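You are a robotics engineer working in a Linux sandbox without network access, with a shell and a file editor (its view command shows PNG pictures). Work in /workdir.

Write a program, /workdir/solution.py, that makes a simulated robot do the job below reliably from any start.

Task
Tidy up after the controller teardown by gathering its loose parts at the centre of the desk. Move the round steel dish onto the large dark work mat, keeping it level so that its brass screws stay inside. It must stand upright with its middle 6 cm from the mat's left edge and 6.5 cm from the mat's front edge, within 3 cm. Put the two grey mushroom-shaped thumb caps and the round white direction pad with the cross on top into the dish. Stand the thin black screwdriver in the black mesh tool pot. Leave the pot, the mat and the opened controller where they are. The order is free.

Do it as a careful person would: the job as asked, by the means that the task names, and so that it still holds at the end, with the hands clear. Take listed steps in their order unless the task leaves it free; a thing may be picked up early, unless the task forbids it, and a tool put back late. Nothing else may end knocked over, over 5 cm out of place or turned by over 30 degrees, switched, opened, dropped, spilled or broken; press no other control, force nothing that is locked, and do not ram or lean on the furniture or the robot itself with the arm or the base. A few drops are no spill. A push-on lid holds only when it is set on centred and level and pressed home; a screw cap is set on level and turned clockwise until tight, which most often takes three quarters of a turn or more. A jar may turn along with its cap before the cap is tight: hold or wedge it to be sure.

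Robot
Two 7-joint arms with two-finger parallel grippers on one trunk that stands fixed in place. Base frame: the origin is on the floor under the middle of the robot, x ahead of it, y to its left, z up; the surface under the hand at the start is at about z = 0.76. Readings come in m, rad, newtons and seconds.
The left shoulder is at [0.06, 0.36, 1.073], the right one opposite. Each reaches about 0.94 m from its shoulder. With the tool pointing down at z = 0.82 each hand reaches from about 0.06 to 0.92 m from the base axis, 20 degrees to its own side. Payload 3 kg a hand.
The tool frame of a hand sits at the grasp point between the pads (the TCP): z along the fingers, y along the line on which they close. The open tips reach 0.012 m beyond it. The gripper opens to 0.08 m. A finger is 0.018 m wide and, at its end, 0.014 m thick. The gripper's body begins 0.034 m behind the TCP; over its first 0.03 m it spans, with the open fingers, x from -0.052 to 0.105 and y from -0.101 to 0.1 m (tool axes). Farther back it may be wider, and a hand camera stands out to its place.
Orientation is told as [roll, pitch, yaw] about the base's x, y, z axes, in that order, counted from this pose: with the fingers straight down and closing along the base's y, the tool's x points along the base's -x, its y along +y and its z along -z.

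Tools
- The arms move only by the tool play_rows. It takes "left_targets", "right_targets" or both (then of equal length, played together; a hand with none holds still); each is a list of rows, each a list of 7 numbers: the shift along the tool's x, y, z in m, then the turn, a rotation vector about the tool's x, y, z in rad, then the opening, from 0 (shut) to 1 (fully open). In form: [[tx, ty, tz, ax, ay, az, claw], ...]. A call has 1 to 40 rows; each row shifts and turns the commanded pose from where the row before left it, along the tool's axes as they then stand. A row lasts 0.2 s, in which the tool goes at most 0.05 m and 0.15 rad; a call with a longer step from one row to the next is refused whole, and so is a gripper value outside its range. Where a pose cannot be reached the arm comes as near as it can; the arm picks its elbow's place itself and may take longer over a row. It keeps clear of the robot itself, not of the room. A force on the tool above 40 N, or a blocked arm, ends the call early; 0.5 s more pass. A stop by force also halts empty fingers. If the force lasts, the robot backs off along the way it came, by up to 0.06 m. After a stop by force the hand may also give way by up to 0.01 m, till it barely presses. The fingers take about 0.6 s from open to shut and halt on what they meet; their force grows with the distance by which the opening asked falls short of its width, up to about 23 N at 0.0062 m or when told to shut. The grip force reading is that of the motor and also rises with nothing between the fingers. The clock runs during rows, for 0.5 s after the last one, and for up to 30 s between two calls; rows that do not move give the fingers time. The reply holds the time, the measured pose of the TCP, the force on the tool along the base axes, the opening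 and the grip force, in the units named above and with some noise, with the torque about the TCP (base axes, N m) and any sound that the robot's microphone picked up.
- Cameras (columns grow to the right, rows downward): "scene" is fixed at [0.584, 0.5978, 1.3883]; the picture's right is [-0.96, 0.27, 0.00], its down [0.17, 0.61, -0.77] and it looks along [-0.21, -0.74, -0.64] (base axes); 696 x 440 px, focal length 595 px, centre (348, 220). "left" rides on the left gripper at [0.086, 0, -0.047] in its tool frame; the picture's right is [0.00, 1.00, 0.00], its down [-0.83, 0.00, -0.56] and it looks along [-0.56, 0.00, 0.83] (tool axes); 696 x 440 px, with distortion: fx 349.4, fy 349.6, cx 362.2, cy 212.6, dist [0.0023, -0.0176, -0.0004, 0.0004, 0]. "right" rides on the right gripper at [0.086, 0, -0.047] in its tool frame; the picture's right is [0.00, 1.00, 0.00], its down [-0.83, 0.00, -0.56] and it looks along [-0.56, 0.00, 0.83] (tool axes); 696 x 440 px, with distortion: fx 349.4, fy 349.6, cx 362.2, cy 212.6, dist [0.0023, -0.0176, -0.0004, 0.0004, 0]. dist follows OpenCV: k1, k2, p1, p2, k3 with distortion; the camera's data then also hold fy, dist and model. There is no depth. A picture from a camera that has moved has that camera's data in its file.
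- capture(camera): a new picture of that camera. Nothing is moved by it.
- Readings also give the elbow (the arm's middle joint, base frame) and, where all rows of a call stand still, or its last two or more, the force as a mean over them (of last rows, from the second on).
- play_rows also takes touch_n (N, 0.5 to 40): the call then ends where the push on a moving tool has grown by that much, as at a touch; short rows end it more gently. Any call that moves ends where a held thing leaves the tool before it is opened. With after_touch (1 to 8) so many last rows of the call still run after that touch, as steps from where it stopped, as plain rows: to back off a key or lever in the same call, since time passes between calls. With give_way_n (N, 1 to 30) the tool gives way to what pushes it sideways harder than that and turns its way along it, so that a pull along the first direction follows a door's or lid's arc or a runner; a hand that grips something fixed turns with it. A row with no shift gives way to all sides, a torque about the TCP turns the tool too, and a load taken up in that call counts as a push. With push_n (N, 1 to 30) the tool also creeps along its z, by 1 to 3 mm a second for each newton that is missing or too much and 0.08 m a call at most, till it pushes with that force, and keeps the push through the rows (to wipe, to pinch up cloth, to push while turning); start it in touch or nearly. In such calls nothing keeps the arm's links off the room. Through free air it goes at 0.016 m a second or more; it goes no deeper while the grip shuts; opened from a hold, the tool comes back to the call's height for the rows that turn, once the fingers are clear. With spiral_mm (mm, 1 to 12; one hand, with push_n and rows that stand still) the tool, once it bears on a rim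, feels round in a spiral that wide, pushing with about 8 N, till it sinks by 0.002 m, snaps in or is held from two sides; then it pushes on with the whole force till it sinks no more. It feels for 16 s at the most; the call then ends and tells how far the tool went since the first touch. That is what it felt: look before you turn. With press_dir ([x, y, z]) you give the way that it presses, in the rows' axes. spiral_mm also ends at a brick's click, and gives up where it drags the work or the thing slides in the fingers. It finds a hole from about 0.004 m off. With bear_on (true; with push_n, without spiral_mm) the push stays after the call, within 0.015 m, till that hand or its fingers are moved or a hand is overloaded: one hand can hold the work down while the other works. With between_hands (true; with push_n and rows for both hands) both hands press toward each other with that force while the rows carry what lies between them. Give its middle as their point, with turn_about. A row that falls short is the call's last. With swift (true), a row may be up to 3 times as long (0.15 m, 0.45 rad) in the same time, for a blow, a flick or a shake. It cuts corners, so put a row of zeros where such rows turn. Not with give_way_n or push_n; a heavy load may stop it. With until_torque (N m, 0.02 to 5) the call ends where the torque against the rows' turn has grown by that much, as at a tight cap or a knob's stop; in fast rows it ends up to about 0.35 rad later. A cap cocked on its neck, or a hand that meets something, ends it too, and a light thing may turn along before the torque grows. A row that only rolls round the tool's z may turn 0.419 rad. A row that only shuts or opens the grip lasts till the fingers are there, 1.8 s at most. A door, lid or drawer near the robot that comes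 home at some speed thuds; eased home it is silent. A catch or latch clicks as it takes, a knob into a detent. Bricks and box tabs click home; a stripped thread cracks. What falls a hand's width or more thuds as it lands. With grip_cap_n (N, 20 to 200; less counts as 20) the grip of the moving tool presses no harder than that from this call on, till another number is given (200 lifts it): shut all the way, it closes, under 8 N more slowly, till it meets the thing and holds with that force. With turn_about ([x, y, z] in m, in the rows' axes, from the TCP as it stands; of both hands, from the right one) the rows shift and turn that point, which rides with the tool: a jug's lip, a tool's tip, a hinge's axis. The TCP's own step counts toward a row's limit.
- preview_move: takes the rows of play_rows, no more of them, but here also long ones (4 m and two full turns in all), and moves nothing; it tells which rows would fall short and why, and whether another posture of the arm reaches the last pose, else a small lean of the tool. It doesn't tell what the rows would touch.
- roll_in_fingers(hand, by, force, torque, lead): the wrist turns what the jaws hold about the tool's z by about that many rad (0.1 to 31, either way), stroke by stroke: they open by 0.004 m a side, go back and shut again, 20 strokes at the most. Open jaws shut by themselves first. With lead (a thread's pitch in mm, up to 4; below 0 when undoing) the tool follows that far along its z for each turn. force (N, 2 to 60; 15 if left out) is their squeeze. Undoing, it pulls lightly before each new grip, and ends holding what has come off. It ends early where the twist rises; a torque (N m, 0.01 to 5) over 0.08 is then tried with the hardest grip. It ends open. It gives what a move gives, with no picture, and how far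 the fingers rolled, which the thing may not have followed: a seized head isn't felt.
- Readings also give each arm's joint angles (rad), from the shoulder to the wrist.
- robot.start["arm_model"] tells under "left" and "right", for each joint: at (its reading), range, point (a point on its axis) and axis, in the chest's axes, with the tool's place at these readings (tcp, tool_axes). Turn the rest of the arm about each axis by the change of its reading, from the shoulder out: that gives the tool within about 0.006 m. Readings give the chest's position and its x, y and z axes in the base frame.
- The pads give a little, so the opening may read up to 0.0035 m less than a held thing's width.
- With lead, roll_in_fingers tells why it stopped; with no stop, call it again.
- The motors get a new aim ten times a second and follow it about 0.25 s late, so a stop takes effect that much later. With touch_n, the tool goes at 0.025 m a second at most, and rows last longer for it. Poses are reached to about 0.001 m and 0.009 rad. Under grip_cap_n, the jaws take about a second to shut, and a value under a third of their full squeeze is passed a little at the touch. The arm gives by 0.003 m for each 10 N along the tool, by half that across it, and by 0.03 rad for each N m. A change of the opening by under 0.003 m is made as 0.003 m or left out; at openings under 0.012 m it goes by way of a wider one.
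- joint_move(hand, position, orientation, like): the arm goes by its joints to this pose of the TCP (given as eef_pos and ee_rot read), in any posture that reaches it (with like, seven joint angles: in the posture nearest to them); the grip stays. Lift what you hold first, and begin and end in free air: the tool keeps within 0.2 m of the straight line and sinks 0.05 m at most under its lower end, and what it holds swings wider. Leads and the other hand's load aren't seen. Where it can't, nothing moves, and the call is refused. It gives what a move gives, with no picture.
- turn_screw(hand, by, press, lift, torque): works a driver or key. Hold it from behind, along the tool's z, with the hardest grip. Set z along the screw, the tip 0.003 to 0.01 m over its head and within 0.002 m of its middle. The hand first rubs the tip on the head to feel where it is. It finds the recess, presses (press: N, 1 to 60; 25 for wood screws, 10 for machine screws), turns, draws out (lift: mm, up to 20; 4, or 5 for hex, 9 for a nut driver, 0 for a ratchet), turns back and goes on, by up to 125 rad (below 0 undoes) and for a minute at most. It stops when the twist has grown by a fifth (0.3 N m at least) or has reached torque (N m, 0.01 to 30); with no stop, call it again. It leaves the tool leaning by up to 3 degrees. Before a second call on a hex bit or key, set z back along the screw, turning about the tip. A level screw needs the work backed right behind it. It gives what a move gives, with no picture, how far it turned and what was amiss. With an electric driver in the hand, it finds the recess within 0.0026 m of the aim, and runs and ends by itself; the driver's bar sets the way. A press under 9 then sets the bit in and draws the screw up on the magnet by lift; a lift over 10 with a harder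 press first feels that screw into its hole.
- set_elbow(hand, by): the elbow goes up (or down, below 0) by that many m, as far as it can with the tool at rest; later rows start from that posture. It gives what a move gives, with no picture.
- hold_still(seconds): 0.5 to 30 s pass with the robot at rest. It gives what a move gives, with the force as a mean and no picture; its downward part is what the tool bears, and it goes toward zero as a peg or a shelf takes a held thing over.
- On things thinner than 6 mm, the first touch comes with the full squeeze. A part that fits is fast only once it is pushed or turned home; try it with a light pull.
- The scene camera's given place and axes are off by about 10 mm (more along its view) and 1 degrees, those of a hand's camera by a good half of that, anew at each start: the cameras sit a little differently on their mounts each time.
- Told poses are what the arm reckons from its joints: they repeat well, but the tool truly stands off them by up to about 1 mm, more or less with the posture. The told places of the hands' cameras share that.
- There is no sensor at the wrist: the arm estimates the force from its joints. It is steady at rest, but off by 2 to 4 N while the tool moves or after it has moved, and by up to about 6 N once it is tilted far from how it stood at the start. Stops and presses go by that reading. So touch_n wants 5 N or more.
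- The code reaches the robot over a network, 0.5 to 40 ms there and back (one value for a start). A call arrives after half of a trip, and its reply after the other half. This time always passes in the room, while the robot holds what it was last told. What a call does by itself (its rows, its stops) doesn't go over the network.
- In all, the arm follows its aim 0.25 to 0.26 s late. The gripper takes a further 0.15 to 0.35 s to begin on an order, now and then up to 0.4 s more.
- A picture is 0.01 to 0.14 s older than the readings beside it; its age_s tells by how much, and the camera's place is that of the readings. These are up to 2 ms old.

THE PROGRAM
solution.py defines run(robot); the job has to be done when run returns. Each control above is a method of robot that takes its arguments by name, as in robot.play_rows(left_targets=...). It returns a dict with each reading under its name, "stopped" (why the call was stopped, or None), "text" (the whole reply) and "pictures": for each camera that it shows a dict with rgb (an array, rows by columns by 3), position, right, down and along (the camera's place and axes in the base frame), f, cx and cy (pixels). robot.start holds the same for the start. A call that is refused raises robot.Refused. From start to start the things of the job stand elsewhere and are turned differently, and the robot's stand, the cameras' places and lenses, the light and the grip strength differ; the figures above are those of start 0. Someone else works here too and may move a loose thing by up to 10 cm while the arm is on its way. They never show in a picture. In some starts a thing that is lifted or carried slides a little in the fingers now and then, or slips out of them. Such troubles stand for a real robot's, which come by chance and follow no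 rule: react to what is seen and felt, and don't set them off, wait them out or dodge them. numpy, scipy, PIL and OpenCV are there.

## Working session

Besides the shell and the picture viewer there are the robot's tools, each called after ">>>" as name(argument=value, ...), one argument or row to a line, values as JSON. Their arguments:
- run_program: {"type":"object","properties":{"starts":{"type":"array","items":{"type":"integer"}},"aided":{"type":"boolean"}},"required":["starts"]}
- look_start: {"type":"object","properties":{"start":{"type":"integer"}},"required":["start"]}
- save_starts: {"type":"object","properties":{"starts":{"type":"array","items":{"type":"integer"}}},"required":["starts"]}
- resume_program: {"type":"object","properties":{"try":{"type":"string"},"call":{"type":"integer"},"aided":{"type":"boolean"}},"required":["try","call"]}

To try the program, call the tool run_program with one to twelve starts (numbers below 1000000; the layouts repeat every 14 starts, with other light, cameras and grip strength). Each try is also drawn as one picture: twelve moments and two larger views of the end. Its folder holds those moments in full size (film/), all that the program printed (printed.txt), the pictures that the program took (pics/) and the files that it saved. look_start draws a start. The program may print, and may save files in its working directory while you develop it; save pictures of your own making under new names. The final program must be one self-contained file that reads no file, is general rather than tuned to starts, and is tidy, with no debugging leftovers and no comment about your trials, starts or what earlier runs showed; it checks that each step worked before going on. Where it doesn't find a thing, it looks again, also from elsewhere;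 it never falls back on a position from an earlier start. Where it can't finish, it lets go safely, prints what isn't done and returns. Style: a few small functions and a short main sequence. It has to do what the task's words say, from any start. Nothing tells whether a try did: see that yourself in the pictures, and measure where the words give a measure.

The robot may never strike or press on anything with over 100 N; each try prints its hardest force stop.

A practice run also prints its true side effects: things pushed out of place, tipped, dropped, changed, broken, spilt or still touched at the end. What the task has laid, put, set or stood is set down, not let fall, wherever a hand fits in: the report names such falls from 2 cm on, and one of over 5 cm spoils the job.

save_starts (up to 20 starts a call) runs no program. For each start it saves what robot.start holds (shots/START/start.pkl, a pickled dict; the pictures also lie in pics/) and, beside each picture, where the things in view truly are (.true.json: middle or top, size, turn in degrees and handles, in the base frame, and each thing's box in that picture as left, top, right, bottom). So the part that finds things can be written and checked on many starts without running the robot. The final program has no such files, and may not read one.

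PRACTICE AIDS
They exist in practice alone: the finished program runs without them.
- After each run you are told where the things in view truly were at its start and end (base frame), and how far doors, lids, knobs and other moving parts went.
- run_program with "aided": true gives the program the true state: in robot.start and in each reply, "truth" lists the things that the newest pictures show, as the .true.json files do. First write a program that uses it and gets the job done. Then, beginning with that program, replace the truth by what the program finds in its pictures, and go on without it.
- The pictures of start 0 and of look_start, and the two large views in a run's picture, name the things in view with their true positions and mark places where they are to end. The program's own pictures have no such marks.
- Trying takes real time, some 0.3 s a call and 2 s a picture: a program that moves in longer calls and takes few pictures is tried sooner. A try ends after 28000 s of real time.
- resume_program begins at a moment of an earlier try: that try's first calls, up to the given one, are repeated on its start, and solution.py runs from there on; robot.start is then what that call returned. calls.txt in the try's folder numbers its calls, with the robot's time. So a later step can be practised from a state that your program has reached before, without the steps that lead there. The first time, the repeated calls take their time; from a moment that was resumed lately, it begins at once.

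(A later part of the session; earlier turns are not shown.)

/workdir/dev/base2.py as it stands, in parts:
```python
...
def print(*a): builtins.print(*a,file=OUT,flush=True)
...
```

```bash
cd /workdir; grep -E "====|tilt [0-9]+ \[|grip|carried|stopped|ERR| J " runs/007_start3/out.txt | grep -v "grip 0.034\| T " | sed "s/{'stops so far.*//; s/; the commanded pose.*//; s/  */ /g; s/p \[[^]]*\]//" | cut -c1-200
```

```text
==== 0.7735 0 20 [0.401 0.181 0.77 ] 0
9.4 left grip 0  w 0.0094 22.1 F [0.0, 0.5, 0.4] q 
11.3 left carried  w 0.0094 22.2 F [0.7, 1.5, 0.6] q 
 tilt 0 [-0.0002 -0.0003 -0.0032]
==== 0.776 0 20 [0.402 0.181 0.77 ] 0
19.6 left grip 0  w 0.0086 22.6 F [-0.2, 0.0, 0.6] q 
22.4 left carried  w 0.0079 18.1 F [-0.5, 1.9, 0.4] q 
 tilt 0 [ 0.0003 0.0006 -0.0093]
==== 0.779 0 20 [0.403 0.181 0.77 ] 0
30.7 left grip 0  w 0.0076 25.9 F [1.3, -0.3, -0.4] q 
33.4 left carried  w 0.0076 26.1 F [-0.6, 0.3, 0.3] q 
 tilt 1 [ 0.0003 -0.0004 -0.0078]
==== 0.782 0 20 [0.403 0.181 0.77 ] 0
42.6 left grip 0  w 0.0076 29.4 F [-1.2, 0.4, 0.9] q 
44.5 left carried  w 0.0076 29.2 F [-0.7, 1.6, 0.0] q 
 tilt 2 [ 0.0004 -0.0001 -0.0121]
==== 0.7735 0.012 20 [0.403 0.181 0.77 ] 0
53.4 left grip 0.012  w 0.0115 2.8 F [-0.9, 0.8, 0.5] q 
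56.1 left carried  w 0.0115 2.9 F [1.2, 0.5, 0.1] q 
 tilt 0 [-0.0003 -0.0003 -0.0026]
==== 0.7735 0.009 20 [0.403 0.181 0.77 ] 0
64.9 left grip 0.009  w 0.0097 16.1 F [1.2, 0.7, 0.4] q 
67.3 left carried  w 0.0101 8.6 F [0.2, 0.5, -0.4] q 
 tilt 0 [ 0.0007 0.0003 -0.0033]
==== 0.777 0.012 20 [0.404 0.181 0.77 ] 0
74.6 left grip 0.012  w 0.0122 2.6 F [-2.1, -0.5, 6.7] q 
76.3 left carried  w 0.0119 0.6 F [0.1, 0.1, 0.1] q [-0.2 0.2 0.3 2.8 -0.4 0.1 0.6] ERR [-0.001 0.088 -0.003 -0.286 0.229 0.115] stopped in row 6 (left hand): the force on the tool passed its limit at
 tilt 25 [-0.0007 -0.0012 -0.0125]
78.8 left  w 0.0122 1.3 F [-0.7, 3.0, 4.1] q [-0.1 0.2 0.3 2.8 -0.4 0.2 0.7] ERR [0.001 0.06 0.017 1.432 0.286 0.516] stopped in row 9 (left hand): the force on the tool passed its limit at 44 N (the 
==== 0.777 0.009 20 [0.402 0.249 0.77 ] 98
86.7 left grip 0.009  w 0.0198 17.8 F [-1.5, 0.6, 4.0] q 
88.6 left carried  w 0.0198 18.0 F [-0.1, 1.2, 0.1] q 
 tilt 93 [ 0.0008 0.0001 -0.0068]
==== 0.7735 0 200 [0.404 0.25 0.77 ] 98
95.3 left grip 0  w 0.0202 37.2 F [-1.3, -0.5, 0.1] q 
97.2 left carried  w 0.0202 36.7 F [0.2, 2.1, -0.1] q 
 tilt 85 [-0.0016 0.0003 -0.0006]
102.0 left J  w 0.0342 0.1 F [-0.5, 0.5, -0.8] q [-0.3 -0.1 0.6 2.5 0.1 0.7 0.2] 
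106.0 left J 180  w 0.0342 0.2 F [3.0, -0.1, -0.1] q [ 1. 0.3 -0.8 2.5 2.8 0.1 -0.9] 
107.9 left J 180  w 0.0342 0.1 F [2.1, 1.5, -1.4] q [ 0.9 0.8 -0.2 1.7 2.4 -0.4 -0.1] 
109.3 left J 180  w 0.0342 0.1 F [2.6, 0.4, -1.2] q [ 0.8 1. -0.3 1.1 2.9 -0.6 -0.6] ERR [-0.031 0.014 -0.001 -0.174 0.229 -0.103] {'left hand out of reach, approached as far as the arm can': 'row 3 (
110.4 left J 180  w 0.0342 0.0 F [2.9, 0.9, -0.9] q [ 0.6 0.9 -0. 1.3 2.5 -0.5 -0.5] 
111.8 left J back  w 0.0342 0.0 F [2.6, 1.8, -2.0] q [ 0.7 0.7 -0.2 1.4 2.8 -0.6 -0.8] ERR [ -0.001 0.001 -0.002 -33.575 -0.229 90.012] {'left hand out of reach, approached as far as the arm can': 'ro
113.3 left J  w 0.0342 0.0 F [3.7, 0.7, -0.5] q [ 0.1 0.6 0.3 1.6 2.8 -0.6 -1.4] ERR [ 0.128 -0.114 -0.016 -24.809 -0.115 64.687] {'left hand out of reach, approached as far as the arm can': 'row 5 (r
115.3 left J 150  w 0.0342 0.1 F [4.6, -0.8, -0.4] q [-0.6 0.3 0.7 2.5 2.4 0.1 -1.3] 
117.2 left J 150  w 0.0342 0.1 F [2.7, 0.4, -0.7] q [ 0.5 0.6 0.1 1.8 2.5 -0.1 -0.9] 
118.3 left J 150  w 0.0342 0.0 F [2.7, 1.9, -1.2] q [ 0.3 1.1 0.5 1.2 2.3 -0.5 -1. ] 
119.5 left J 150  w 0.0342 0.0 F [3.4, -0.2, -1.7] q [ 0. 0.9 0.6 1.5 2.3 -0.4 -1.1] 
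121.1 left J back  w 0.0342 0.0 F [2.2, 0.1, -0.3] q [ 0.1 0.8 0.4 1.3 2.8 -0.6 -1.6] ERR [ -0.001 -0. -0. -30.596 -0.115 55.004] {'left hand out of reach, approached as far as the arm can': 'row 5 (r
121.8 left J  w 0.0342 0.1 F [3.2, -1.3, -2.0] q [ 0.1 0.8 0.4 1.4 2.8 -0.6 -1.6] ERR [ 0.178 -0.159 -0.02 -30.596 -0.115 54.431] {'left hand out of reach, approached as far as the arm can': 'row 1 (r
124.1 left J 120  w 0.0342 0.0 F [3.2, -1.8, -1.3] q [-1.2 0.9 1.2 2.2 2.3 -0.4 -2.2] 
126.2 left J 120  w 0.0342 0.0 F [2.9, -1.2, -1.0] q [-0.3 1. 0.9 1.7 2.3 -0.4 -1.7] 
127.6 left J 120  w 0.0342 0.0 F [1.1, 0.0, -1.3] q [-0. 1.1 0.7 1.2 2.8 -0.6 -2.2] ERR [-0.042 0.021 -0.001 0.112 0. 0.023] {'left hand out of reach, approached as far as the arm can': 'row 2 (row 2:
128.3 left J 120  w 0.0342 0.1 F [3.3, -0.2, -1.1] q [-0. 1.1 0.7 1.2 2.8 -0.6 -2.2] ERR [-0.039 -0.072 0. 0.112 0. 0.08 ] {'left hand out of reach, approached as far as the arm can': 'row 1 (row 1: j
129.0 left J back  w 0.0342 0.1 F [2.0, -1.2, -1.3] q [-0. 1.1 0.7 1.2 2.8 -0.6 -2.2] ERR [ -0.004 -0.027 -0.096 -32.888 0. 30.08 ] {'left hand out of reach, approached as far as the arm can': 'row 1 
129.7 left J  w 0.0342 0.1 F [2.4, -1.1, -0.8] q [-0.1 1.1 0.7 1.2 2.8 -0.6 -2.2] ERR [ 0.173 -0.184 -0.113 -32.888 -0.516 30.138] {'left hand out of reach, approached as far as the arm can': 'row 1 (
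131.1 left J 90  w 0.0342 0.1 F [2.3, -1.2, 0.0] q [-0.5 1. 0.9 1.6 2.9 -0.6 -2.6] ERR [ 0.082 -0.177 0.006 -0.117 -0.286 18.621] {'left hand out of reach, approached as far as the arm can': 'row 4 (r
131.8 left J 90  w 0.0342 0.0 F [2.1, 0.3, -0.4] q [-0.4 1. 0.9 1.6 2.9 -0.6 -2.6] ERR [-0.018 0.081 0.005 -0.002 -0.802 17.991] {'left hand out of reach, approached as far as the arm can': 'row 1 (ro
132.5 left J 90  w 0.0342 0.0 F [1.5, 0.2, -0.3] q [-0.4 1. 0.9 1.5 2.9 -0.6 -2.6] ERR [-0.116 0.129 0.006 -0.002 -0.802 17.991] {'left hand out of reach, approached as far as the arm can': 'row 1 (ro
133.2 left J 90  w 0.0342 0.1 F [0.9, 0.5, -0.9] q [-0.4 1. 0.9 1.5 2.8 -0.6 -2.6] ERR [-0.115 0.029 0.007 -0.002 -0.802 17.991] {'left hand out of reach, approached as far as the arm can': 'row 1 (ro
133.9 left J back  w 0.0342 0.0 F [1.7, -0.9, -1.8] q [-0.4 1. 0.9 1.5 2.8 -0.6 -2.6] ERR [ -0.055 0.077 -0.091 -33.289 -1.375 17.475] {'left hand out of reach, approached as far as the arm can': 'row
```

```bash
cd /workdir; cat > dev/vis0.py <<'E'
import itertools
import cv2
import numpy as np
from scipy.optimize import least_squares
from scipy.spatial.transform import Rotation
DESK=0.76
FINGER_ROW=300

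class View:
    """A hand camera's picture, with the camera's mounting error taken out."""

    def __init__(self, picture, mount):
        self.rgb = picture["rgb"].astype(np.float32)
        self.focal = np.array([picture["f"], picture.get("fy", picture["f"])])
        self.centre = np.array([picture["cx"], picture["cy"]])
        self.dist = np.array(picture.get("dist", np.zeros(5)), float)
        self.told = np.array(picture["position"]), np.column_stack([picture[k] for k in ("right", "down", "along")])
        self.remount(mount)

    def remount(self, mount):
        place, frame = self.told
        self.place, self.frame = place + frame @ mount[:3], frame @ Rotation.from_rotvec(mount[3:6]).as_matrix()

    def onto(self, other, points):
        pass

    def pixels(self, points):
        q = (points - self.place) @ self.frame
        x, y = np.moveaxis(q[..., :2] / np.maximum(q[..., 2:], 1e-3), -1, 0)
        k1, k2, p1, p2, k3 = self.dist
        r2 = np.minimum(x * x + y * y, 2.5)
        gain = 1 + r2 * (k1 + r2 * (k2 + r2 * k3)) + 2 * (p1 * y + p2 * x)
        return np.stack([x * gain + p2 * r2, y * gain + p1 * r2], -1) * self.focal + self.centre

    def plan(self, grid, z):
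        uv = self.pixels(np.dstack([grid, np.full(grid.shape[:2], z)])).astype(np.float32)
        u, v = uv[..., 0], uv[..., 1]
        seen = (u > 1) & (u < self.rgb.shape[1] - 2) & (v > 1) & (v < FINGER_ROW)
        return cv2.remap(self.rgb, u, v, cv2.INTER_LINEAR, borderMode=cv2.BORDER_REPLICATE), seen

def square(centre, half, cell):
    ticks = np.arange(-round(half / cell), round(half / cell) + 1) * cell
    return np.dstack(np.meshgrid(centre[0] + ticks, centre[1] + ticks, indexing="ij"))

def blur(image, sigma):
    return cv2.GaussianBlur(image, (0, 0), sigma)

def texture_matches(a, b, grid, reach, half=14):
    (first, seen_a), (second, seen_b) = (view.plan(grid, DESK) for view in (a, b))
    first, second = (blur(g, 0.8) - blur(g, 5) for g in (np.log(p.sum(2) + 20) for p in (first, second)))
    wide = half + reach
    both = cv2.erode(np.uint8(seen_a & seen_b), np.ones((2 * half + 1,) * 2))
    for i, j in itertools.product(range(wide, len(grid) - wide, half), repeat=2):
        if both[i, j]:
            fit = cv2.matchTemplate(second[i - wide:i + wide + 1, j - wide:j + wide + 1], first[i - half:i + half + 1, j - half:j + half + 1], cv2.TM_CCOEFF_NORMED)
            k, l = np.unravel_index(fit.argmax(), fit.shape)
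            if fit[k, l] > 0.6 and 0 < min(k, l) and max(k, l) < 2 * reach:
                vertex = [(m - p) / (2 * (m - 2 * c + p) - 1e-9) for m, c, p in (fit[k - 1:k + 2, l], fit[k, l - 1:l + 2])]
                yield grid[i, j], grid[i, j] + 0.001 * (np.array([k, l]) - reach + vertex)

def calibrate(pictures, spot, free=False):
    mount = np.zeros(7); grid = square(spot, 0.25, 0.001)
    for reach in (26, 4):
        views = [View(p, mount) for p in pictures]
        pairs = []
        for a, b in itertools.combinations(views, 2):
            found = np.array(list(texture_matches(a, b, grid, reach))).reshape(-1, 2, 2)
            pairs.append([(v, (np.c_[found[:, k], np.full(len(found), DESK)] - v.place) @ v.frame) for k, v in enumerate((a, b))])
        def ground(view, rays, z):
            rays = rays @ view.frame.T
            return view.place[:2] + rays[:, :2] * (z - view.place[2]) / rays[:, 2:]
        def misfit(m):
            for v in views: v.remount(m)
            z = DESK + (m[6] if free else 0)
            return np.concatenate([(ground(*a, z) - ground(*b, z)).ravel() for a, b in pairs] + [0.1 * m[:3], 0.05 * m[3:6], 0.1 * m[6:]])
        for loss in ("soft_l1", "cauchy"):
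            mount = least_squares(misfit, mount, loss=loss, f_scale=0.0005).x
    e = np.abs(misfit(mount))
    return mount, [len(p[0][1]) for p in pairs], np.median(e)
E
cat > dev/t_cal.py <<'E'
import sys,glob,pickle,time; sys.path.insert(0,'dev')
from vis0 import *
np.set_printoptions(precision=4,suppress=True,linewidth=200)
rows=[]
for f in sorted(glob.glob('runs/006_*/log.pkl')):
    L=pickle.load(open(f,'rb'))
    for h,y in (('left',0.2),('right',-0.2)):
        P=[l['pic'] for l in L if l['tag']=='survey' and l['hand']==h]
        t=time.time(); a=calibrate(P,[0.51,y]); t=time.time()-t; b=calibrate(P,[0.51,y],True)
        print(f[5:15],h,a[0][:6],a[1],round(a[2],5),'free dz',round(b[0][6],4),round(t,1))
        v=View(P[0],a[0]); g=square([0.55,y*0.6],0.36,0.0016)[70:-70]; im,seen=v.plan(g,DESK); im=im*(0.5+0.5*seen[...,None])
        lg=np.log(blur(im,1)+6); warm=lg[...,0]-0.5*(lg[...,1]+lg[...,2])
        if h=='left' and f.endswith(('0/log.pkl','3/log.pkl')) or h=='right' and f.endswith(('0/log.pkl','2/log.pkl')):
            rows.append(np.hstack([im[...,::-1],cv2.cvtColor(np.clip(128+warm*300,0,255),cv2.COLOR_GRAY2BGR)]))
cv2.imwrite('dev/g.png',np.vstack(rows).astype(np.uint8))
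E
python3 dev/t_cal.py
```

```text
006_start0 left [ 0.0016  0.0026  0.0021  0.0028 -0.0001  0.001 ] [366, 393, 297] 0.00013 free dz -0.0001 0.7Traceback (most recent call last):
  File "/workdir/dev/t_cal.py", line 14, in <module>
    rows.append(np.hstack([im[...,::-1],cv2.cvtColor(np.clip(128+warm*300,0,255),cv2.COLOR_GRAY2BGR)]))
                                        ~~~~~~~~~~~~^^^^^^^^^^^^^^^^^^^^^^^^^^^^^^^^^^^^^^^^^^^^^^^^
cv2.error: OpenCV(4.12.0) /io/opencv/modules/imgproc/src/color.simd_helpers.hpp:94: error: (-2:Unspecified error) in function 'cv::impl::{anonymous}::CvtHelper<VScn, VDcn, VDepth, sizePolicy>::CvtHelper(cv::InputArray, cv::OutputArray, int) [with VScn = cv::impl::{anonymous}::Set<1>; VDcn = cv::impl::{anonymous}::Set<3, 4>; VDepth = cv::impl::{anonymous}::Set<0, 2, 5>; cv::impl::{anonymous}::SizePolicy sizePolicy = cv::impl::<unnamed>::NONE; cv::InputArray = const cv::_InputArray&; cv::OutputArray = const cv::_OutputArray&]'
> Unsupported depth of input image:
>     'VDepth::contains(depth)'
> where
>     'depth' is 6 (CV_64F)
```

View /workdir/dev/g.png

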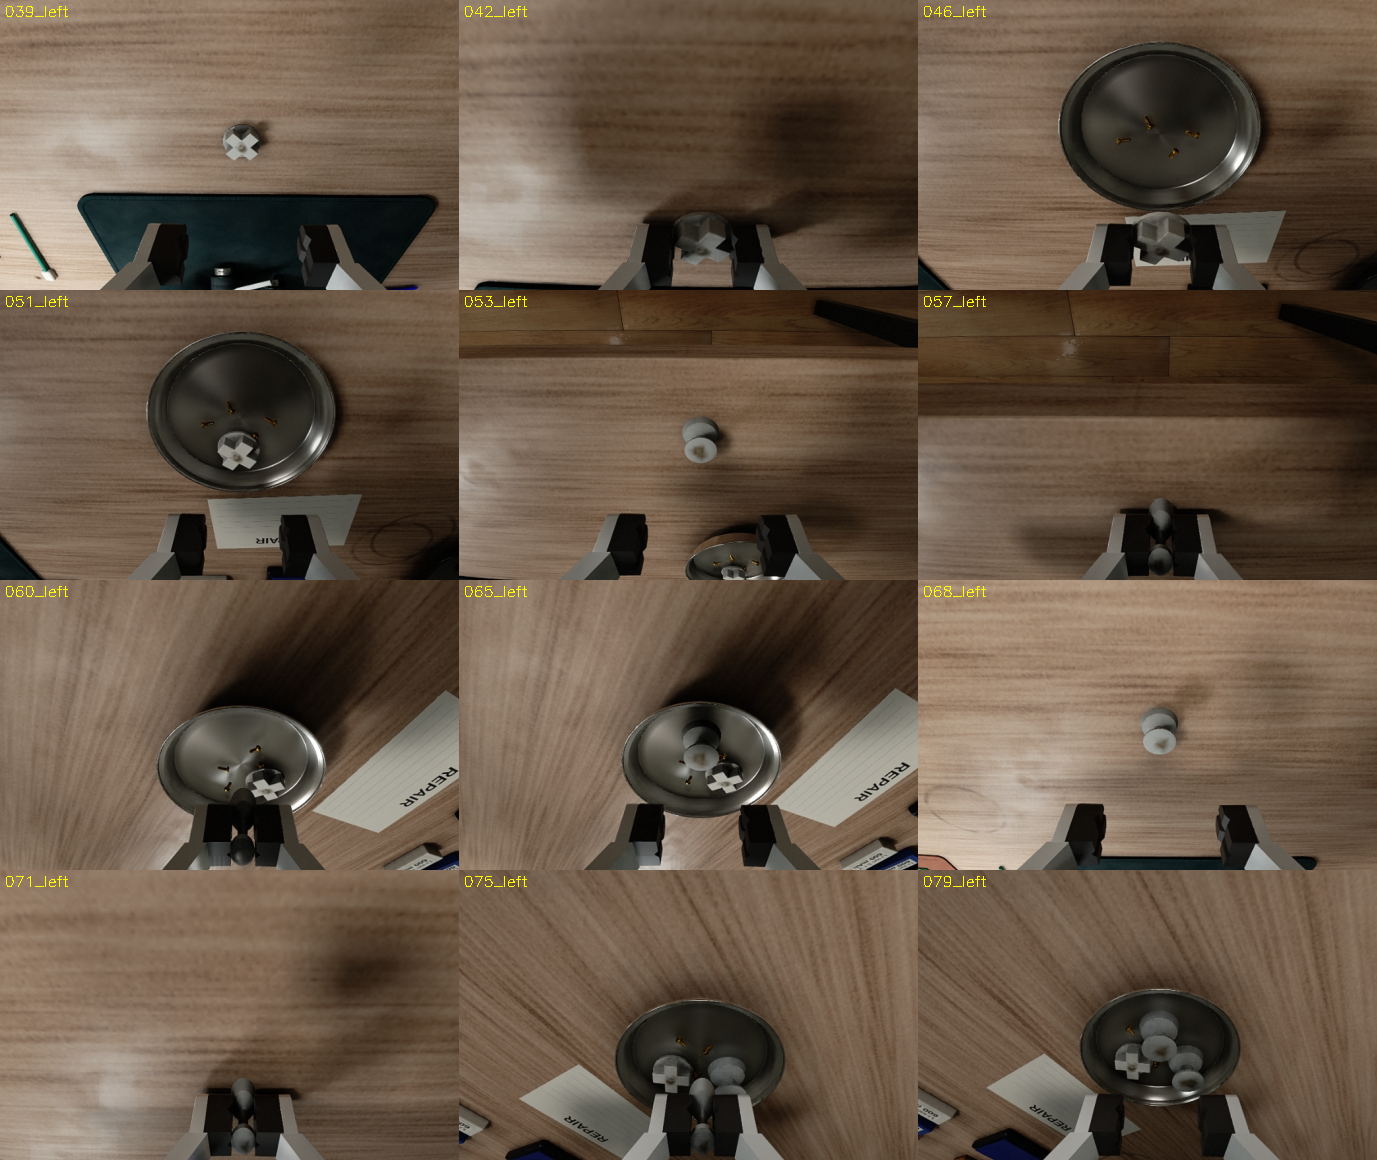

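```bash
cd /workdir; sed -i 's/im=im\*(0.5+0.5\*seen\[...,None\])/im=np.float32(im*(0.7+0.3*seen[...,None]))/' dev/t_cal.py; python3 dev/t_cal.py
```

```text
006_start0 left [ 0.0016  0.0026  0.0021  0.0028 -0.0001  0.001 ] [366, 393, 297] 0.00013 free dz -0.0001 0.7
006_start0 right [ 0.003  -0.0055 -0.0069 -0.0088  0.0041  0.007 ] [380, 335, 293] 0.00038 free dz 0.0024 0.7
006_start1 left [-0.0055 -0.0036  0.0037  0.0023  0.005  -0.0034] [418, 357, 289] 8e-05 free dz -0.0001 0.7
006_start1 right [ 0.0002  0.0037 -0.0051 -0.0059  0.0102 -0.0027] [408, 351, 271] 0.00012 free dz 0.0005 0.7
006_start2 left [-0.0006  0.0004  0.005  -0.0041  0.0141 -0.0008] [385, 336, 288] 0.00013 free dz -0.0002 0.7
006_start2 right [ 0.0004 -0.0094  0.0017 -0.0042  0.0047 -0.0066] [240, 267, 123] 0.00024 free dz 0.0015 0.7
006_start3 left [-0.0013 -0.0039  0.0101 -0.0075  0.0017  0.0028] [380, 334, 291] 7e-05 free dz 0.0002 0.7
006_start3 right [-0.0047  0.0055 -0.004   0.0031  0.007  -0.0109] [401, 429, 339] 0.00017 free dz -0.0008 0.7
```

View /workdir/dev/g.png

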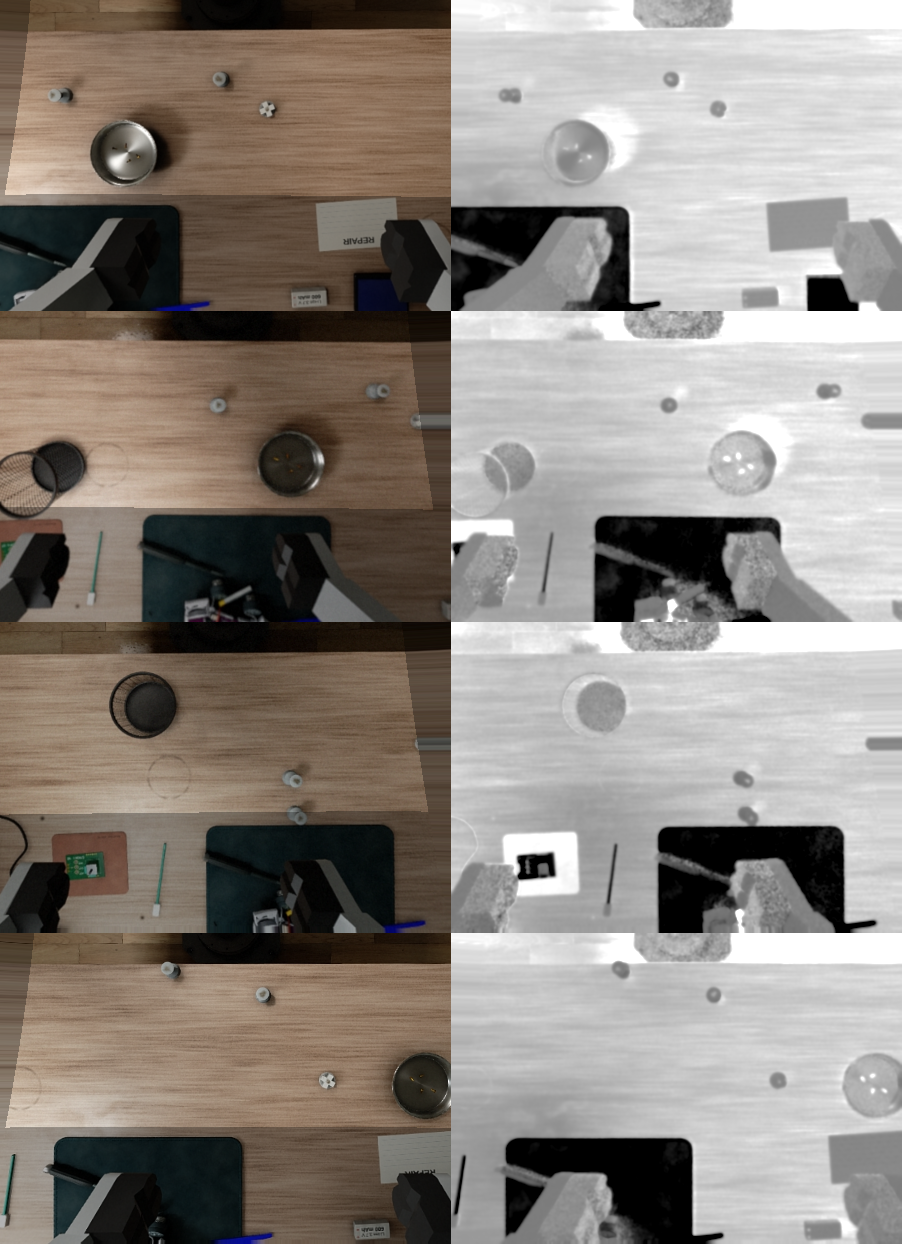

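```bash
cd /workdir && ls dev runs && cat dev/aided1.py
```

```text
dev:
aided1.py
base.py
base2.py
cal0.py
cams.py
g.png
grid.py
m1.png
m2.png
m3.png
m4.png
m5.png
meas.py
meas2.py
mont.py
q0.npy
summ.py
t_cal.py
vis0.py

runs:
002_start0
003_start0
004_start4
005_start5
006_start0
006_start1
006_start2
006_start3
007_start3
import itertools, pickle
import cv2
import numpy as np
from scipy.spatial.transform import Rotation
np.set_printoptions(precision=4, suppress=True, linewidth=200)
DESK = 0.76
UP = np.array([0, 0, 1.0])
LOG = []

def pose_at(point, yaw, pitch=0, roll=0):
    return np.array([*point, roll, pitch, yaw], float)
def axes(pose):
    return Rotation.from_euler("xyz", pose[3:], degrees=True).as_matrix() @ np.diag([-1.0, 1, -1])
def shifted(pose, by):
    return pose + np.r_[by, 0, 0, 0]
def heading(deg):
    return np.array([np.cos(np.radians(deg)), np.sin(np.radians(deg)), 0])
def at(p, z):
    return np.array([p[0], p[1], z])
def viewpoint(target, distance, yaw=0, slant=15):
    pose = pose_at(target, yaw, 34.2 - slant)
    return shifted(pose, -axes(pose) @ (np.array([0.086, 0, -0.0477]) + distance * np.array([-0.562, 0, 0.827])))
def steps(poses, stride, turn):
    path = [poses[0]]
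    for a, b in zip(poses, poses[1:]):
        n = int(max(np.linalg.norm((b - a)[:3]) / stride, np.abs(b - a)[3:].sum() / turn)) + 1
        path += list(np.linspace(a, b, n + 1)[1:])
    return path

class Arm:
    def __init__(self, robot, name):
        self.robot, self.name, self.reply, self.claw, self.yaw = robot, name, robot.start, 1.0, 0.0
    def read(self, key):
        return self.reply[f"{self.name}_{key}"]
    def pose(self):
        pose = np.r_[self.read("eef_pos"), np.degrees(self.read("ee_rot"))]
        pose[5] += 360 * round((self.yaw - pose[5]) / 360)
        return pose
    def rows(self, path):
        return [[*map(float, axes(a).T @ (b - a)[:3]), *map(float, Rotation.from_matrix(axes(a).T @ axes(b)).as_rotvec()), self.claw] for a, b in zip(path, path[1:])]
    def move(self, *poses, stride=0.04, turn=8, opening=None, tag='', **options):
        if opening is not None: self.claw = opening / 0.08
        rows = self.rows(steps([self.pose(), *poses], stride, turn))
        for i in range(0, len(rows), 40):
            self.reply = self.robot.play_rows(**{self.name + "_targets": rows[i:i + 40]}, **options)
            if self.reply["stopped"]: break
        self.yaw = poses[-1][5]
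        self.note(tag, self.pose() - poses[-1])
        return not self.reply["stopped"]
    def grip(self, opening, **options):
        self.claw = opening / 0.08
        self.reply = self.robot.play_rows(**{self.name + "_targets": [[0, 0, 0, 0, 0, 0, self.claw]] * 2}, **options)
        self.note(f'grip {opening}')
    def note(self, tag, err=None):
        r = self.reply
        bad = err is not None and (np.abs(err[:3]).max() > 0.004 or np.abs(err[3:]).max() > 1.5)
        print(f"{r['time']:.1f} {self.name} {tag} p", self.pose().round(3), 'w', self.read('grip_width'), self.read('gripper_force'), 'Fz', self.read('force')[2], f'ERR {err.round(3)}' if bad else '', r['stopped'] or '',
              {k: v for k, v in r.items() if not any(x in k for x in ['left_', 'right_', 'chest', 'time', 'text', 'stopped', 'truth', 'pictures', 'joints allow'])} or '')
        watch(r, self)
    def look(self, tag):
        r = self.robot.capture(camera=self.name)
        watch(r, self)
        LOG.append(dict(tag=tag, hand=self.name, pic=r['pictures'][self.name], truth={k: dict(v) for k, v in TRUE.items()}, pose=self.pose(), width=self.read('grip_width')))

TRUE = {}
def watch(r, arm=None):
    new = {}
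    caps = [t for t in r['truth'] if 'thumb cap' in t['name']]
    for key, name in dict(dish='screw dish', mat='black work mat', driver='precision screwdriver', pot='tool pot', pad='direction pad').items():
        for t in r['truth']:
            if name in t['name']: new[key] = t
    if len(caps) == 2: new['cap0'], new['cap1'] = caps
    elif caps:
        ks = [k for k in ('cap0', 'cap1') if k in TRUE]
        new[min(ks, key=lambda k: np.linalg.norm(np.subtract(TRUE[k]['centre'], caps[0]['centre']))) if len(ks) == 2 else 'cap%d' % len(ks)] = caps[0]
    for k, t in new.items():
        if k in TRUE and 'centre' in t and (np.linalg.norm(np.subtract(t['centre'], TRUE[k]['centre'])) > 0.0025 or abs(t['tilt'] - TRUE[k]['tilt']) > 2):
            p = arm.pose()
            print('        T', k, t['centre'], 'yaw', t['yaw'], 'tilt', t['tilt'], 'in tool', (axes(p).T @ (t['centre'] - p[:3])).round(4))
        TRUE[k] = t
def where(k): return np.array(TRUE[k]['centre'])

def survey(arm, y):
    spot = np.array([0.51, y, DESK])
    arm.move(pose_at([0.45, y, 1.1], 0), tag='home')
    for yaw, slant, dist in ((0, 8, 0.40), (55, 36, 0.34), (-55, 36, 0.34)):
        arm.move(viewpoint(spot, dist, yaw, slant), tag='survey'); arm.look('survey')

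def run(robot):
    left, right = Arm(robot, 'left'), Arm(robot, 'right')
    watch(robot.start)
    right.move(pose_at([0.45, -0.28, 1.1], 0))
    survey(left, 0.2); left.move(pose_at([0.42, 0.35, 1.1], 0))
    survey(right, -0.2)
    try:
        driver(right)
        right.move(pose_at([0.35, -0.42, 1.08], 0), tag='park')
        for k, key in enumerate(['pad', 'cap0', 'cap1']): part(left, key, k)
        dish(left)
    finally:
        pickle.dump(LOG, open('log.pkl', 'wb'))

def driver(arm):
    for attempt in range(3):
        arm.move(viewpoint(at(where('pot'), DESK + 0.05), 0.27, 0, 15), tag='pot'); arm.look('pot')
        arm.move(viewpoint(where('driver'), 0.24, 0, 25), tag='driver'); arm.look('driver')
        for again in range(3):
            c = where('driver'); a = TRUE['driver']['yaw'] - 90; d = heading(a)
            yaw = (a - 180 + 145) % 360 - 145
            g = pose_at(at(c - 0.049 * d, 0.779), yaw, 30)
            arm.move(shifted(g, [0, 0, 0.085]), opening=0.04, tag='hover'); arm.look('driver hover')
            if np.linalg.norm(where('driver') - c) < 0.004: break
        arm.move(shifted(g, [0, 0, 0.02])); arm.move(g, stride=0.005, touch_n=8, tag='down'); arm.grip(0)
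        tip = axes(arm.pose()).T @ (c + 0.066 * d - arm.pose()[:3])
        if not arm.move(shifted(g, [0, 0, 0.03]), stride=0.015, tag='lift') or arm.read('grip_width') < 0.005: arm.grip(0.04); arm.move(pose_at(at(arm.pose(), 0.95), yaw)); continue
        pot = where('pot')
        def holding(point, pitch):
            p = pose_at(point, yaw, pitch); return shifted(p, -axes(p) @ tip)
        ok = arm.move(shifted(g, [-0.04, 0.02, 0.13]), pose_at(at(pot - 0.04 * d, 0.97), yaw, 30), tag='carry'); arm.look('pot held')
        ok = ok and arm.move(holding(at(pot, 0.88), -60), tag='upright'); arm.look('upright')
        ok = ok and arm.move(holding(at(pot, 0.83), -60), holding(at(pot - 0.012 * d, 0.78), -49), stride=0.02, tag='insert'); arm.look('insert')
        if not ok: arm.grip(0.04); arm.move(pose_at(at(arm.pose(), 1.0), yaw)); continue
        arm.move(holding(at(pot - 0.012 * d, 0.757), -49), stride=0.003, touch_n=6, tag='touch')
        arm.grip(0.022)
        p = arm.pose(); arm.move(shifted(p, -0.06 * axes(p)[:, 2] + 0.02 * UP), stride=0.015, tag='back'); arm.look('released')
        arm.move(shifted(arm.pose(), 0.06 * UP), viewpoint(at(where('pot'), DESK + 0.05), 0.27, 0, 15), tag='check'); arm.look('pot check')
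        return

def part(arm, key, k):
    for attempt in range(3):
        for again in range(3):
            c = where(key); pot = where('pot'); v = c - pot
            yaw = 0 if np.linalg.norm(v[:2]) > 0.2 else (np.degrees(np.arctan2(v[1], v[0])) + 180 + 225) % 360 - 225
            g = pose_at(at(c, DESK + (0.0135 if key == 'pad' else 0.0135 + 0.004 * (k - 1))), yaw)
            arm.move(pose_at(at(arm.pose(), 0.93), arm.pose()[5]), viewpoint(c, 0.24, 0, 20), opening=0.05, tag='over ' + key); arm.look('over ' + key)
            arm.move(pose_at(at(c, 0.92), yaw), pose_at(at(c, 0.84), yaw), tag='hover'); arm.look('hover ' + key)
            if np.linalg.norm(where(key) - c) < 0.004: break
        arm.move(g, stride=0.012, tag='down')
        arm.grip([0.0, 0.019, 0.016][k], grip_cap_n=20); arm.look('gripped ' + key)
        a = 150 + [180, 75, -75][k]; syaw = (a + 90) % 180 - 90
        z = 0.815 if np.linalg.norm(v[:2]) > 0.2 else 0.9
        dish = where('dish')
        ok = arm.move(pose_at(at(c, z), yaw), stride=0.02, tag='lift')
        ok = ok and arm.move(pose_at(at(dish + 0.02 * heading(a), z), syaw), pose_at(at(dish + 0.02 * heading(a), 0.825), syaw), tag='carry'); arm.look('dish held')
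        if not ok:
            arm.grip(0.05); continue
        s = pose_at(at(where('dish') + 0.02 * heading(a), g[2] + 0.0155), syaw)
        arm.move(pose_at(at(s, 0.815), syaw), s, stride=0.008, tag='place')
        arm.grip(0.032)
        arm.move(pose_at(at(s, 0.85), syaw), stride=0.02, tag='up'); arm.look('placed')
        arm.move(viewpoint(where('dish'), 0.2, 0, 5)); arm.look('dish check')
        return

def dish(arm):
    goal = np.array(TRUE['mat']['top']) + [-0.003, -0.003, 0]
    for attempt in range(3):
        arm.move(viewpoint(goal, 0.28, 0, 25), tag='mat'); arm.look('mat')
        for again in range(3):
            c = where('dish'); u = heading(150)
            def hold(c, rise, tilt):
                p = pose_at(at(c + 0.0445 * u, DESK + 0.015 + rise), 60, 0, -tilt); return shifted(p, -0.0115 * axes(p)[:, 2])
            g = hold(c, 0, 29); pre = shifted(g, -0.05 * axes(g)[:, 2])
            arm.move(shifted(pre, 0.08 * UP), pre, opening=0.016, tag='pre'); arm.look('dish pre')
            if np.linalg.norm(where('dish') - c) < 0.004: break
        arm.move(g, stride=0.005, touch_n=7, tag='down'); arm.grip(0, grip_cap_n=200)
        ok = arm.move(hold(c, 0.004, 32), hold(c, 0.013, 33), stride=0.003, turn=1, tag='lift'); arm.look('dish lifted')
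        ok = ok and arm.move(hold(goal, 0.013, 33), stride=0.015, tag='carry'); arm.look('dish carried')
        ok = ok and arm.move(hold(goal, 0.007, 32), hold(goal, 0.003, 29), stride=0.002, turn=1, tag='set')
        arm.grip(0.016); p = arm.pose(); p = shifted(p, -0.05 * axes(p)[:, 2])
        arm.move(p, stride=0.01, tag='away'); arm.move(shifted(p, 0.08 * UP), viewpoint(where('dish'), 0.24, 0, 20)); arm.look('final')
        if ok: return
```

```bash
cd /workdir && cat dev/vis0.py dev/t_cal.py dev/grid.py
```

```text
import itertools
import cv2
import numpy as np
from scipy.optimize import least_squares
from scipy.spatial.transform import Rotation
DESK=0.76
FINGER_ROW=300

class View:
    """A hand camera's picture, with the camera's mounting error taken out."""

    def __init__(self, picture, mount):
        self.rgb = picture["rgb"].astype(np.float32)
        self.focal = np.array([picture["f"], picture.get("fy", picture["f"])])
        self.centre = np.array([picture["cx"], picture["cy"]])
        self.dist = np.array(picture.get("dist", np.zeros(5)), float)
        self.told = np.array(picture["position"]), np.column_stack([picture[k] for k in ("right", "down", "along")])
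        self.remount(mount)

    def remount(self, mount):
        place, frame = self.told
        self.place, self.frame = place + frame @ mount[:3], frame @ Rotation.from_rotvec(mount[3:6]).as_matrix()

    def onto(self, other, points):
        pass

    def pixels(self, points):
        q = (points - self.place) @ self.frame
        x, y = np.moveaxis(q[..., :2] / np.maximum(q[..., 2:], 1e-3), -1, 0)
        k1, k2, p1, p2, k3 = self.dist
        r2 = np.minimum(x * x + y * y, 2.5)
        gain = 1 + r2 * (k1 + r2 * (k2 + r2 * k3)) + 2 * (p1 * y + p2 * x)
        return np.stack([x * gain + p2 * r2, y * gain + p1 * r2], -1) * self.focal + self.centre

    def plan(self, grid, z):
        uv = self.pixels(np.dstack([grid, np.full(grid.shape[:2], z)])).astype(np.float32)
        u, v = uv[..., 0], uv[..., 1]
        seen = (u > 1) & (u < self.rgb.shape[1] - 2) & (v > 1) & (v < FINGER_ROW)
        return cv2.remap(self.rgb, u, v, cv2.INTER_LINEAR, borderMode=cv2.BORDER_REPLICATE), seen

def square(centre, half, cell):
    ticks = np.arange(-round(half / cell), round(half / cell) + 1) * cell
    return np.dstack(np.meshgrid(centre[0] + ticks, centre[1] + ticks, indexing="ij"))

def blur(image, sigma):
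    return cv2.GaussianBlur(image, (0, 0), sigma)

def texture_matches(a, b, grid, reach, half=14):
    (first, seen_a), (second, seen_b) = (view.plan(grid, DESK) for view in (a, b))
    first, second = (blur(g, 0.8) - blur(g, 5) for g in (np.log(p.sum(2) + 20) for p in (first, second)))
    wide = half + reach
    both = cv2.erode(np.uint8(seen_a & seen_b), np.ones((2 * half + 1,) * 2))
    for i, j in itertools.product(range(wide, len(grid) - wide, half), repeat=2):
        if both[i, j]:
            fit = cv2.matchTemplate(second[i - wide:i + wide + 1, j - wide:j + wide + 1], first[i - half:i + half + 1, j - half:j + half + 1], cv2.TM_CCOEFF_NORMED)
            k, l = np.unravel_index(fit.argmax(), fit.shape)
            if fit[k, l] > 0.6 and 0 < min(k, l) and max(k, l) < 2 * reach:
                vertex = [(m - p) / (2 * (m - 2 * c + p) - 1e-9) for m, c, p in (fit[k - 1:k + 2, l], fit[k, l - 1:l + 2])]
                yield grid[i, j], grid[i, j] + 0.001 * (np.array([k, l]) - reach + vertex)

def calibrate(pictures, spot, free=False):
    mount = np.zeros(7); grid = square(spot, 0.25, 0.001)
    for reach in (26, 4):
        views = [View(p, mount) for p in pictures]
        pairs = []
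        for a, b in itertools.combinations(views, 2):
            found = np.array(list(texture_matches(a, b, grid, reach))).reshape(-1, 2, 2)
            pairs.append([(v, (np.c_[found[:, k], np.full(len(found), DESK)] - v.place) @ v.frame) for k, v in enumerate((a, b))])
        def ground(view, rays, z):
            rays = rays @ view.frame.T
            return view.place[:2] + rays[:, :2] * (z - view.place[2]) / rays[:, 2:]
        def misfit(m):
            for v in views: v.remount(m)
            z = DESK + (m[6] if free else 0)
            return np.concatenate([(ground(*a, z) - ground(*b, z)).ravel() for a, b in pairs] + [0.1 * m[:3], 0.05 * m[3:6], 0.1 * m[6:]])
        for loss in ("soft_l1", "cauchy"):
            mount = least_squares(misfit, mount, loss=loss, f_scale=0.0005).x
    e = np.abs(misfit(mount))
    return mount, [len(p[0][1]) for p in pairs], np.median(e)
import sys,glob,pickle,time; sys.path.insert(0,'dev')
from vis0 import *
np.set_printoptions(precision=4,suppress=True,linewidth=200)
rows=[]
for f in sorted(glob.glob('runs/006_*/log.pkl')):
    L=pickle.load(open(f,'rb'))
    for h,y in (('left',0.2),('right',-0.2)):
        P=[l['pic'] for l in L if l['tag']=='survey' and l['hand']==h]
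        t=time.time(); a=calibrate(P,[0.51,y]); t=time.time()-t; b=calibrate(P,[0.51,y],True)
        print(f[5:15],h,a[0][:6],a[1],round(a[2],5),'free dz',round(b[0][6],4),round(t,1))
        v=View(P[0],a[0]); g=square([0.55,y*0.6],0.36,0.0016)[70:-70]; im,seen=v.plan(g,DESK); im=np.float32(im*(0.7+0.3*seen[...,None]))
        lg=np.log(blur(im,1)+6); warm=lg[...,0]-0.5*(lg[...,1]+lg[...,2])
        if h=='left' and f.endswith(('0/log.pkl','3/log.pkl')) or h=='right' and f.endswith(('0/log.pkl','2/log.pkl')):
            rows.append(np.hstack([im[...,::-1],cv2.cvtColor(np.clip(128+warm*300,0,255),cv2.COLOR_GRAY2BGR)]))
cv2.imwrite('dev/g.png',np.vstack(rows).astype(np.uint8))
import sys,cv2,numpy as np
# grid.py out cols scale files...
out=sys.argv[1]; cols=int(sys.argv[2]); sc=float(sys.argv[3]); ims=[]
for f in sys.argv[4:]:
    im=cv2.imread(f); im=cv2.resize(im,None,fx=sc,fy=sc,interpolation=cv2.INTER_AREA if sc<1 else cv2.INTER_CUBIC)
    cv2.putText(im,f.split('/')[-1][:-4],(4,16),0,0.5,(0,255,255),1); ims.append(im)
h=max(i.shape[0] for i in ims); w=max(i.shape[1] for i in ims)
ims=[cv2.copyMakeBorder(i,0,h-i.shape[0],0,w-i.shape[1],0) for i in ims]
while len(ims)%cols: ims.append(ims[0]*0)
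cv2.imwrite(out,np.vstack([np.hstack(ims[i:i+cols]) for i in range(0,len(ims),cols)]))
```

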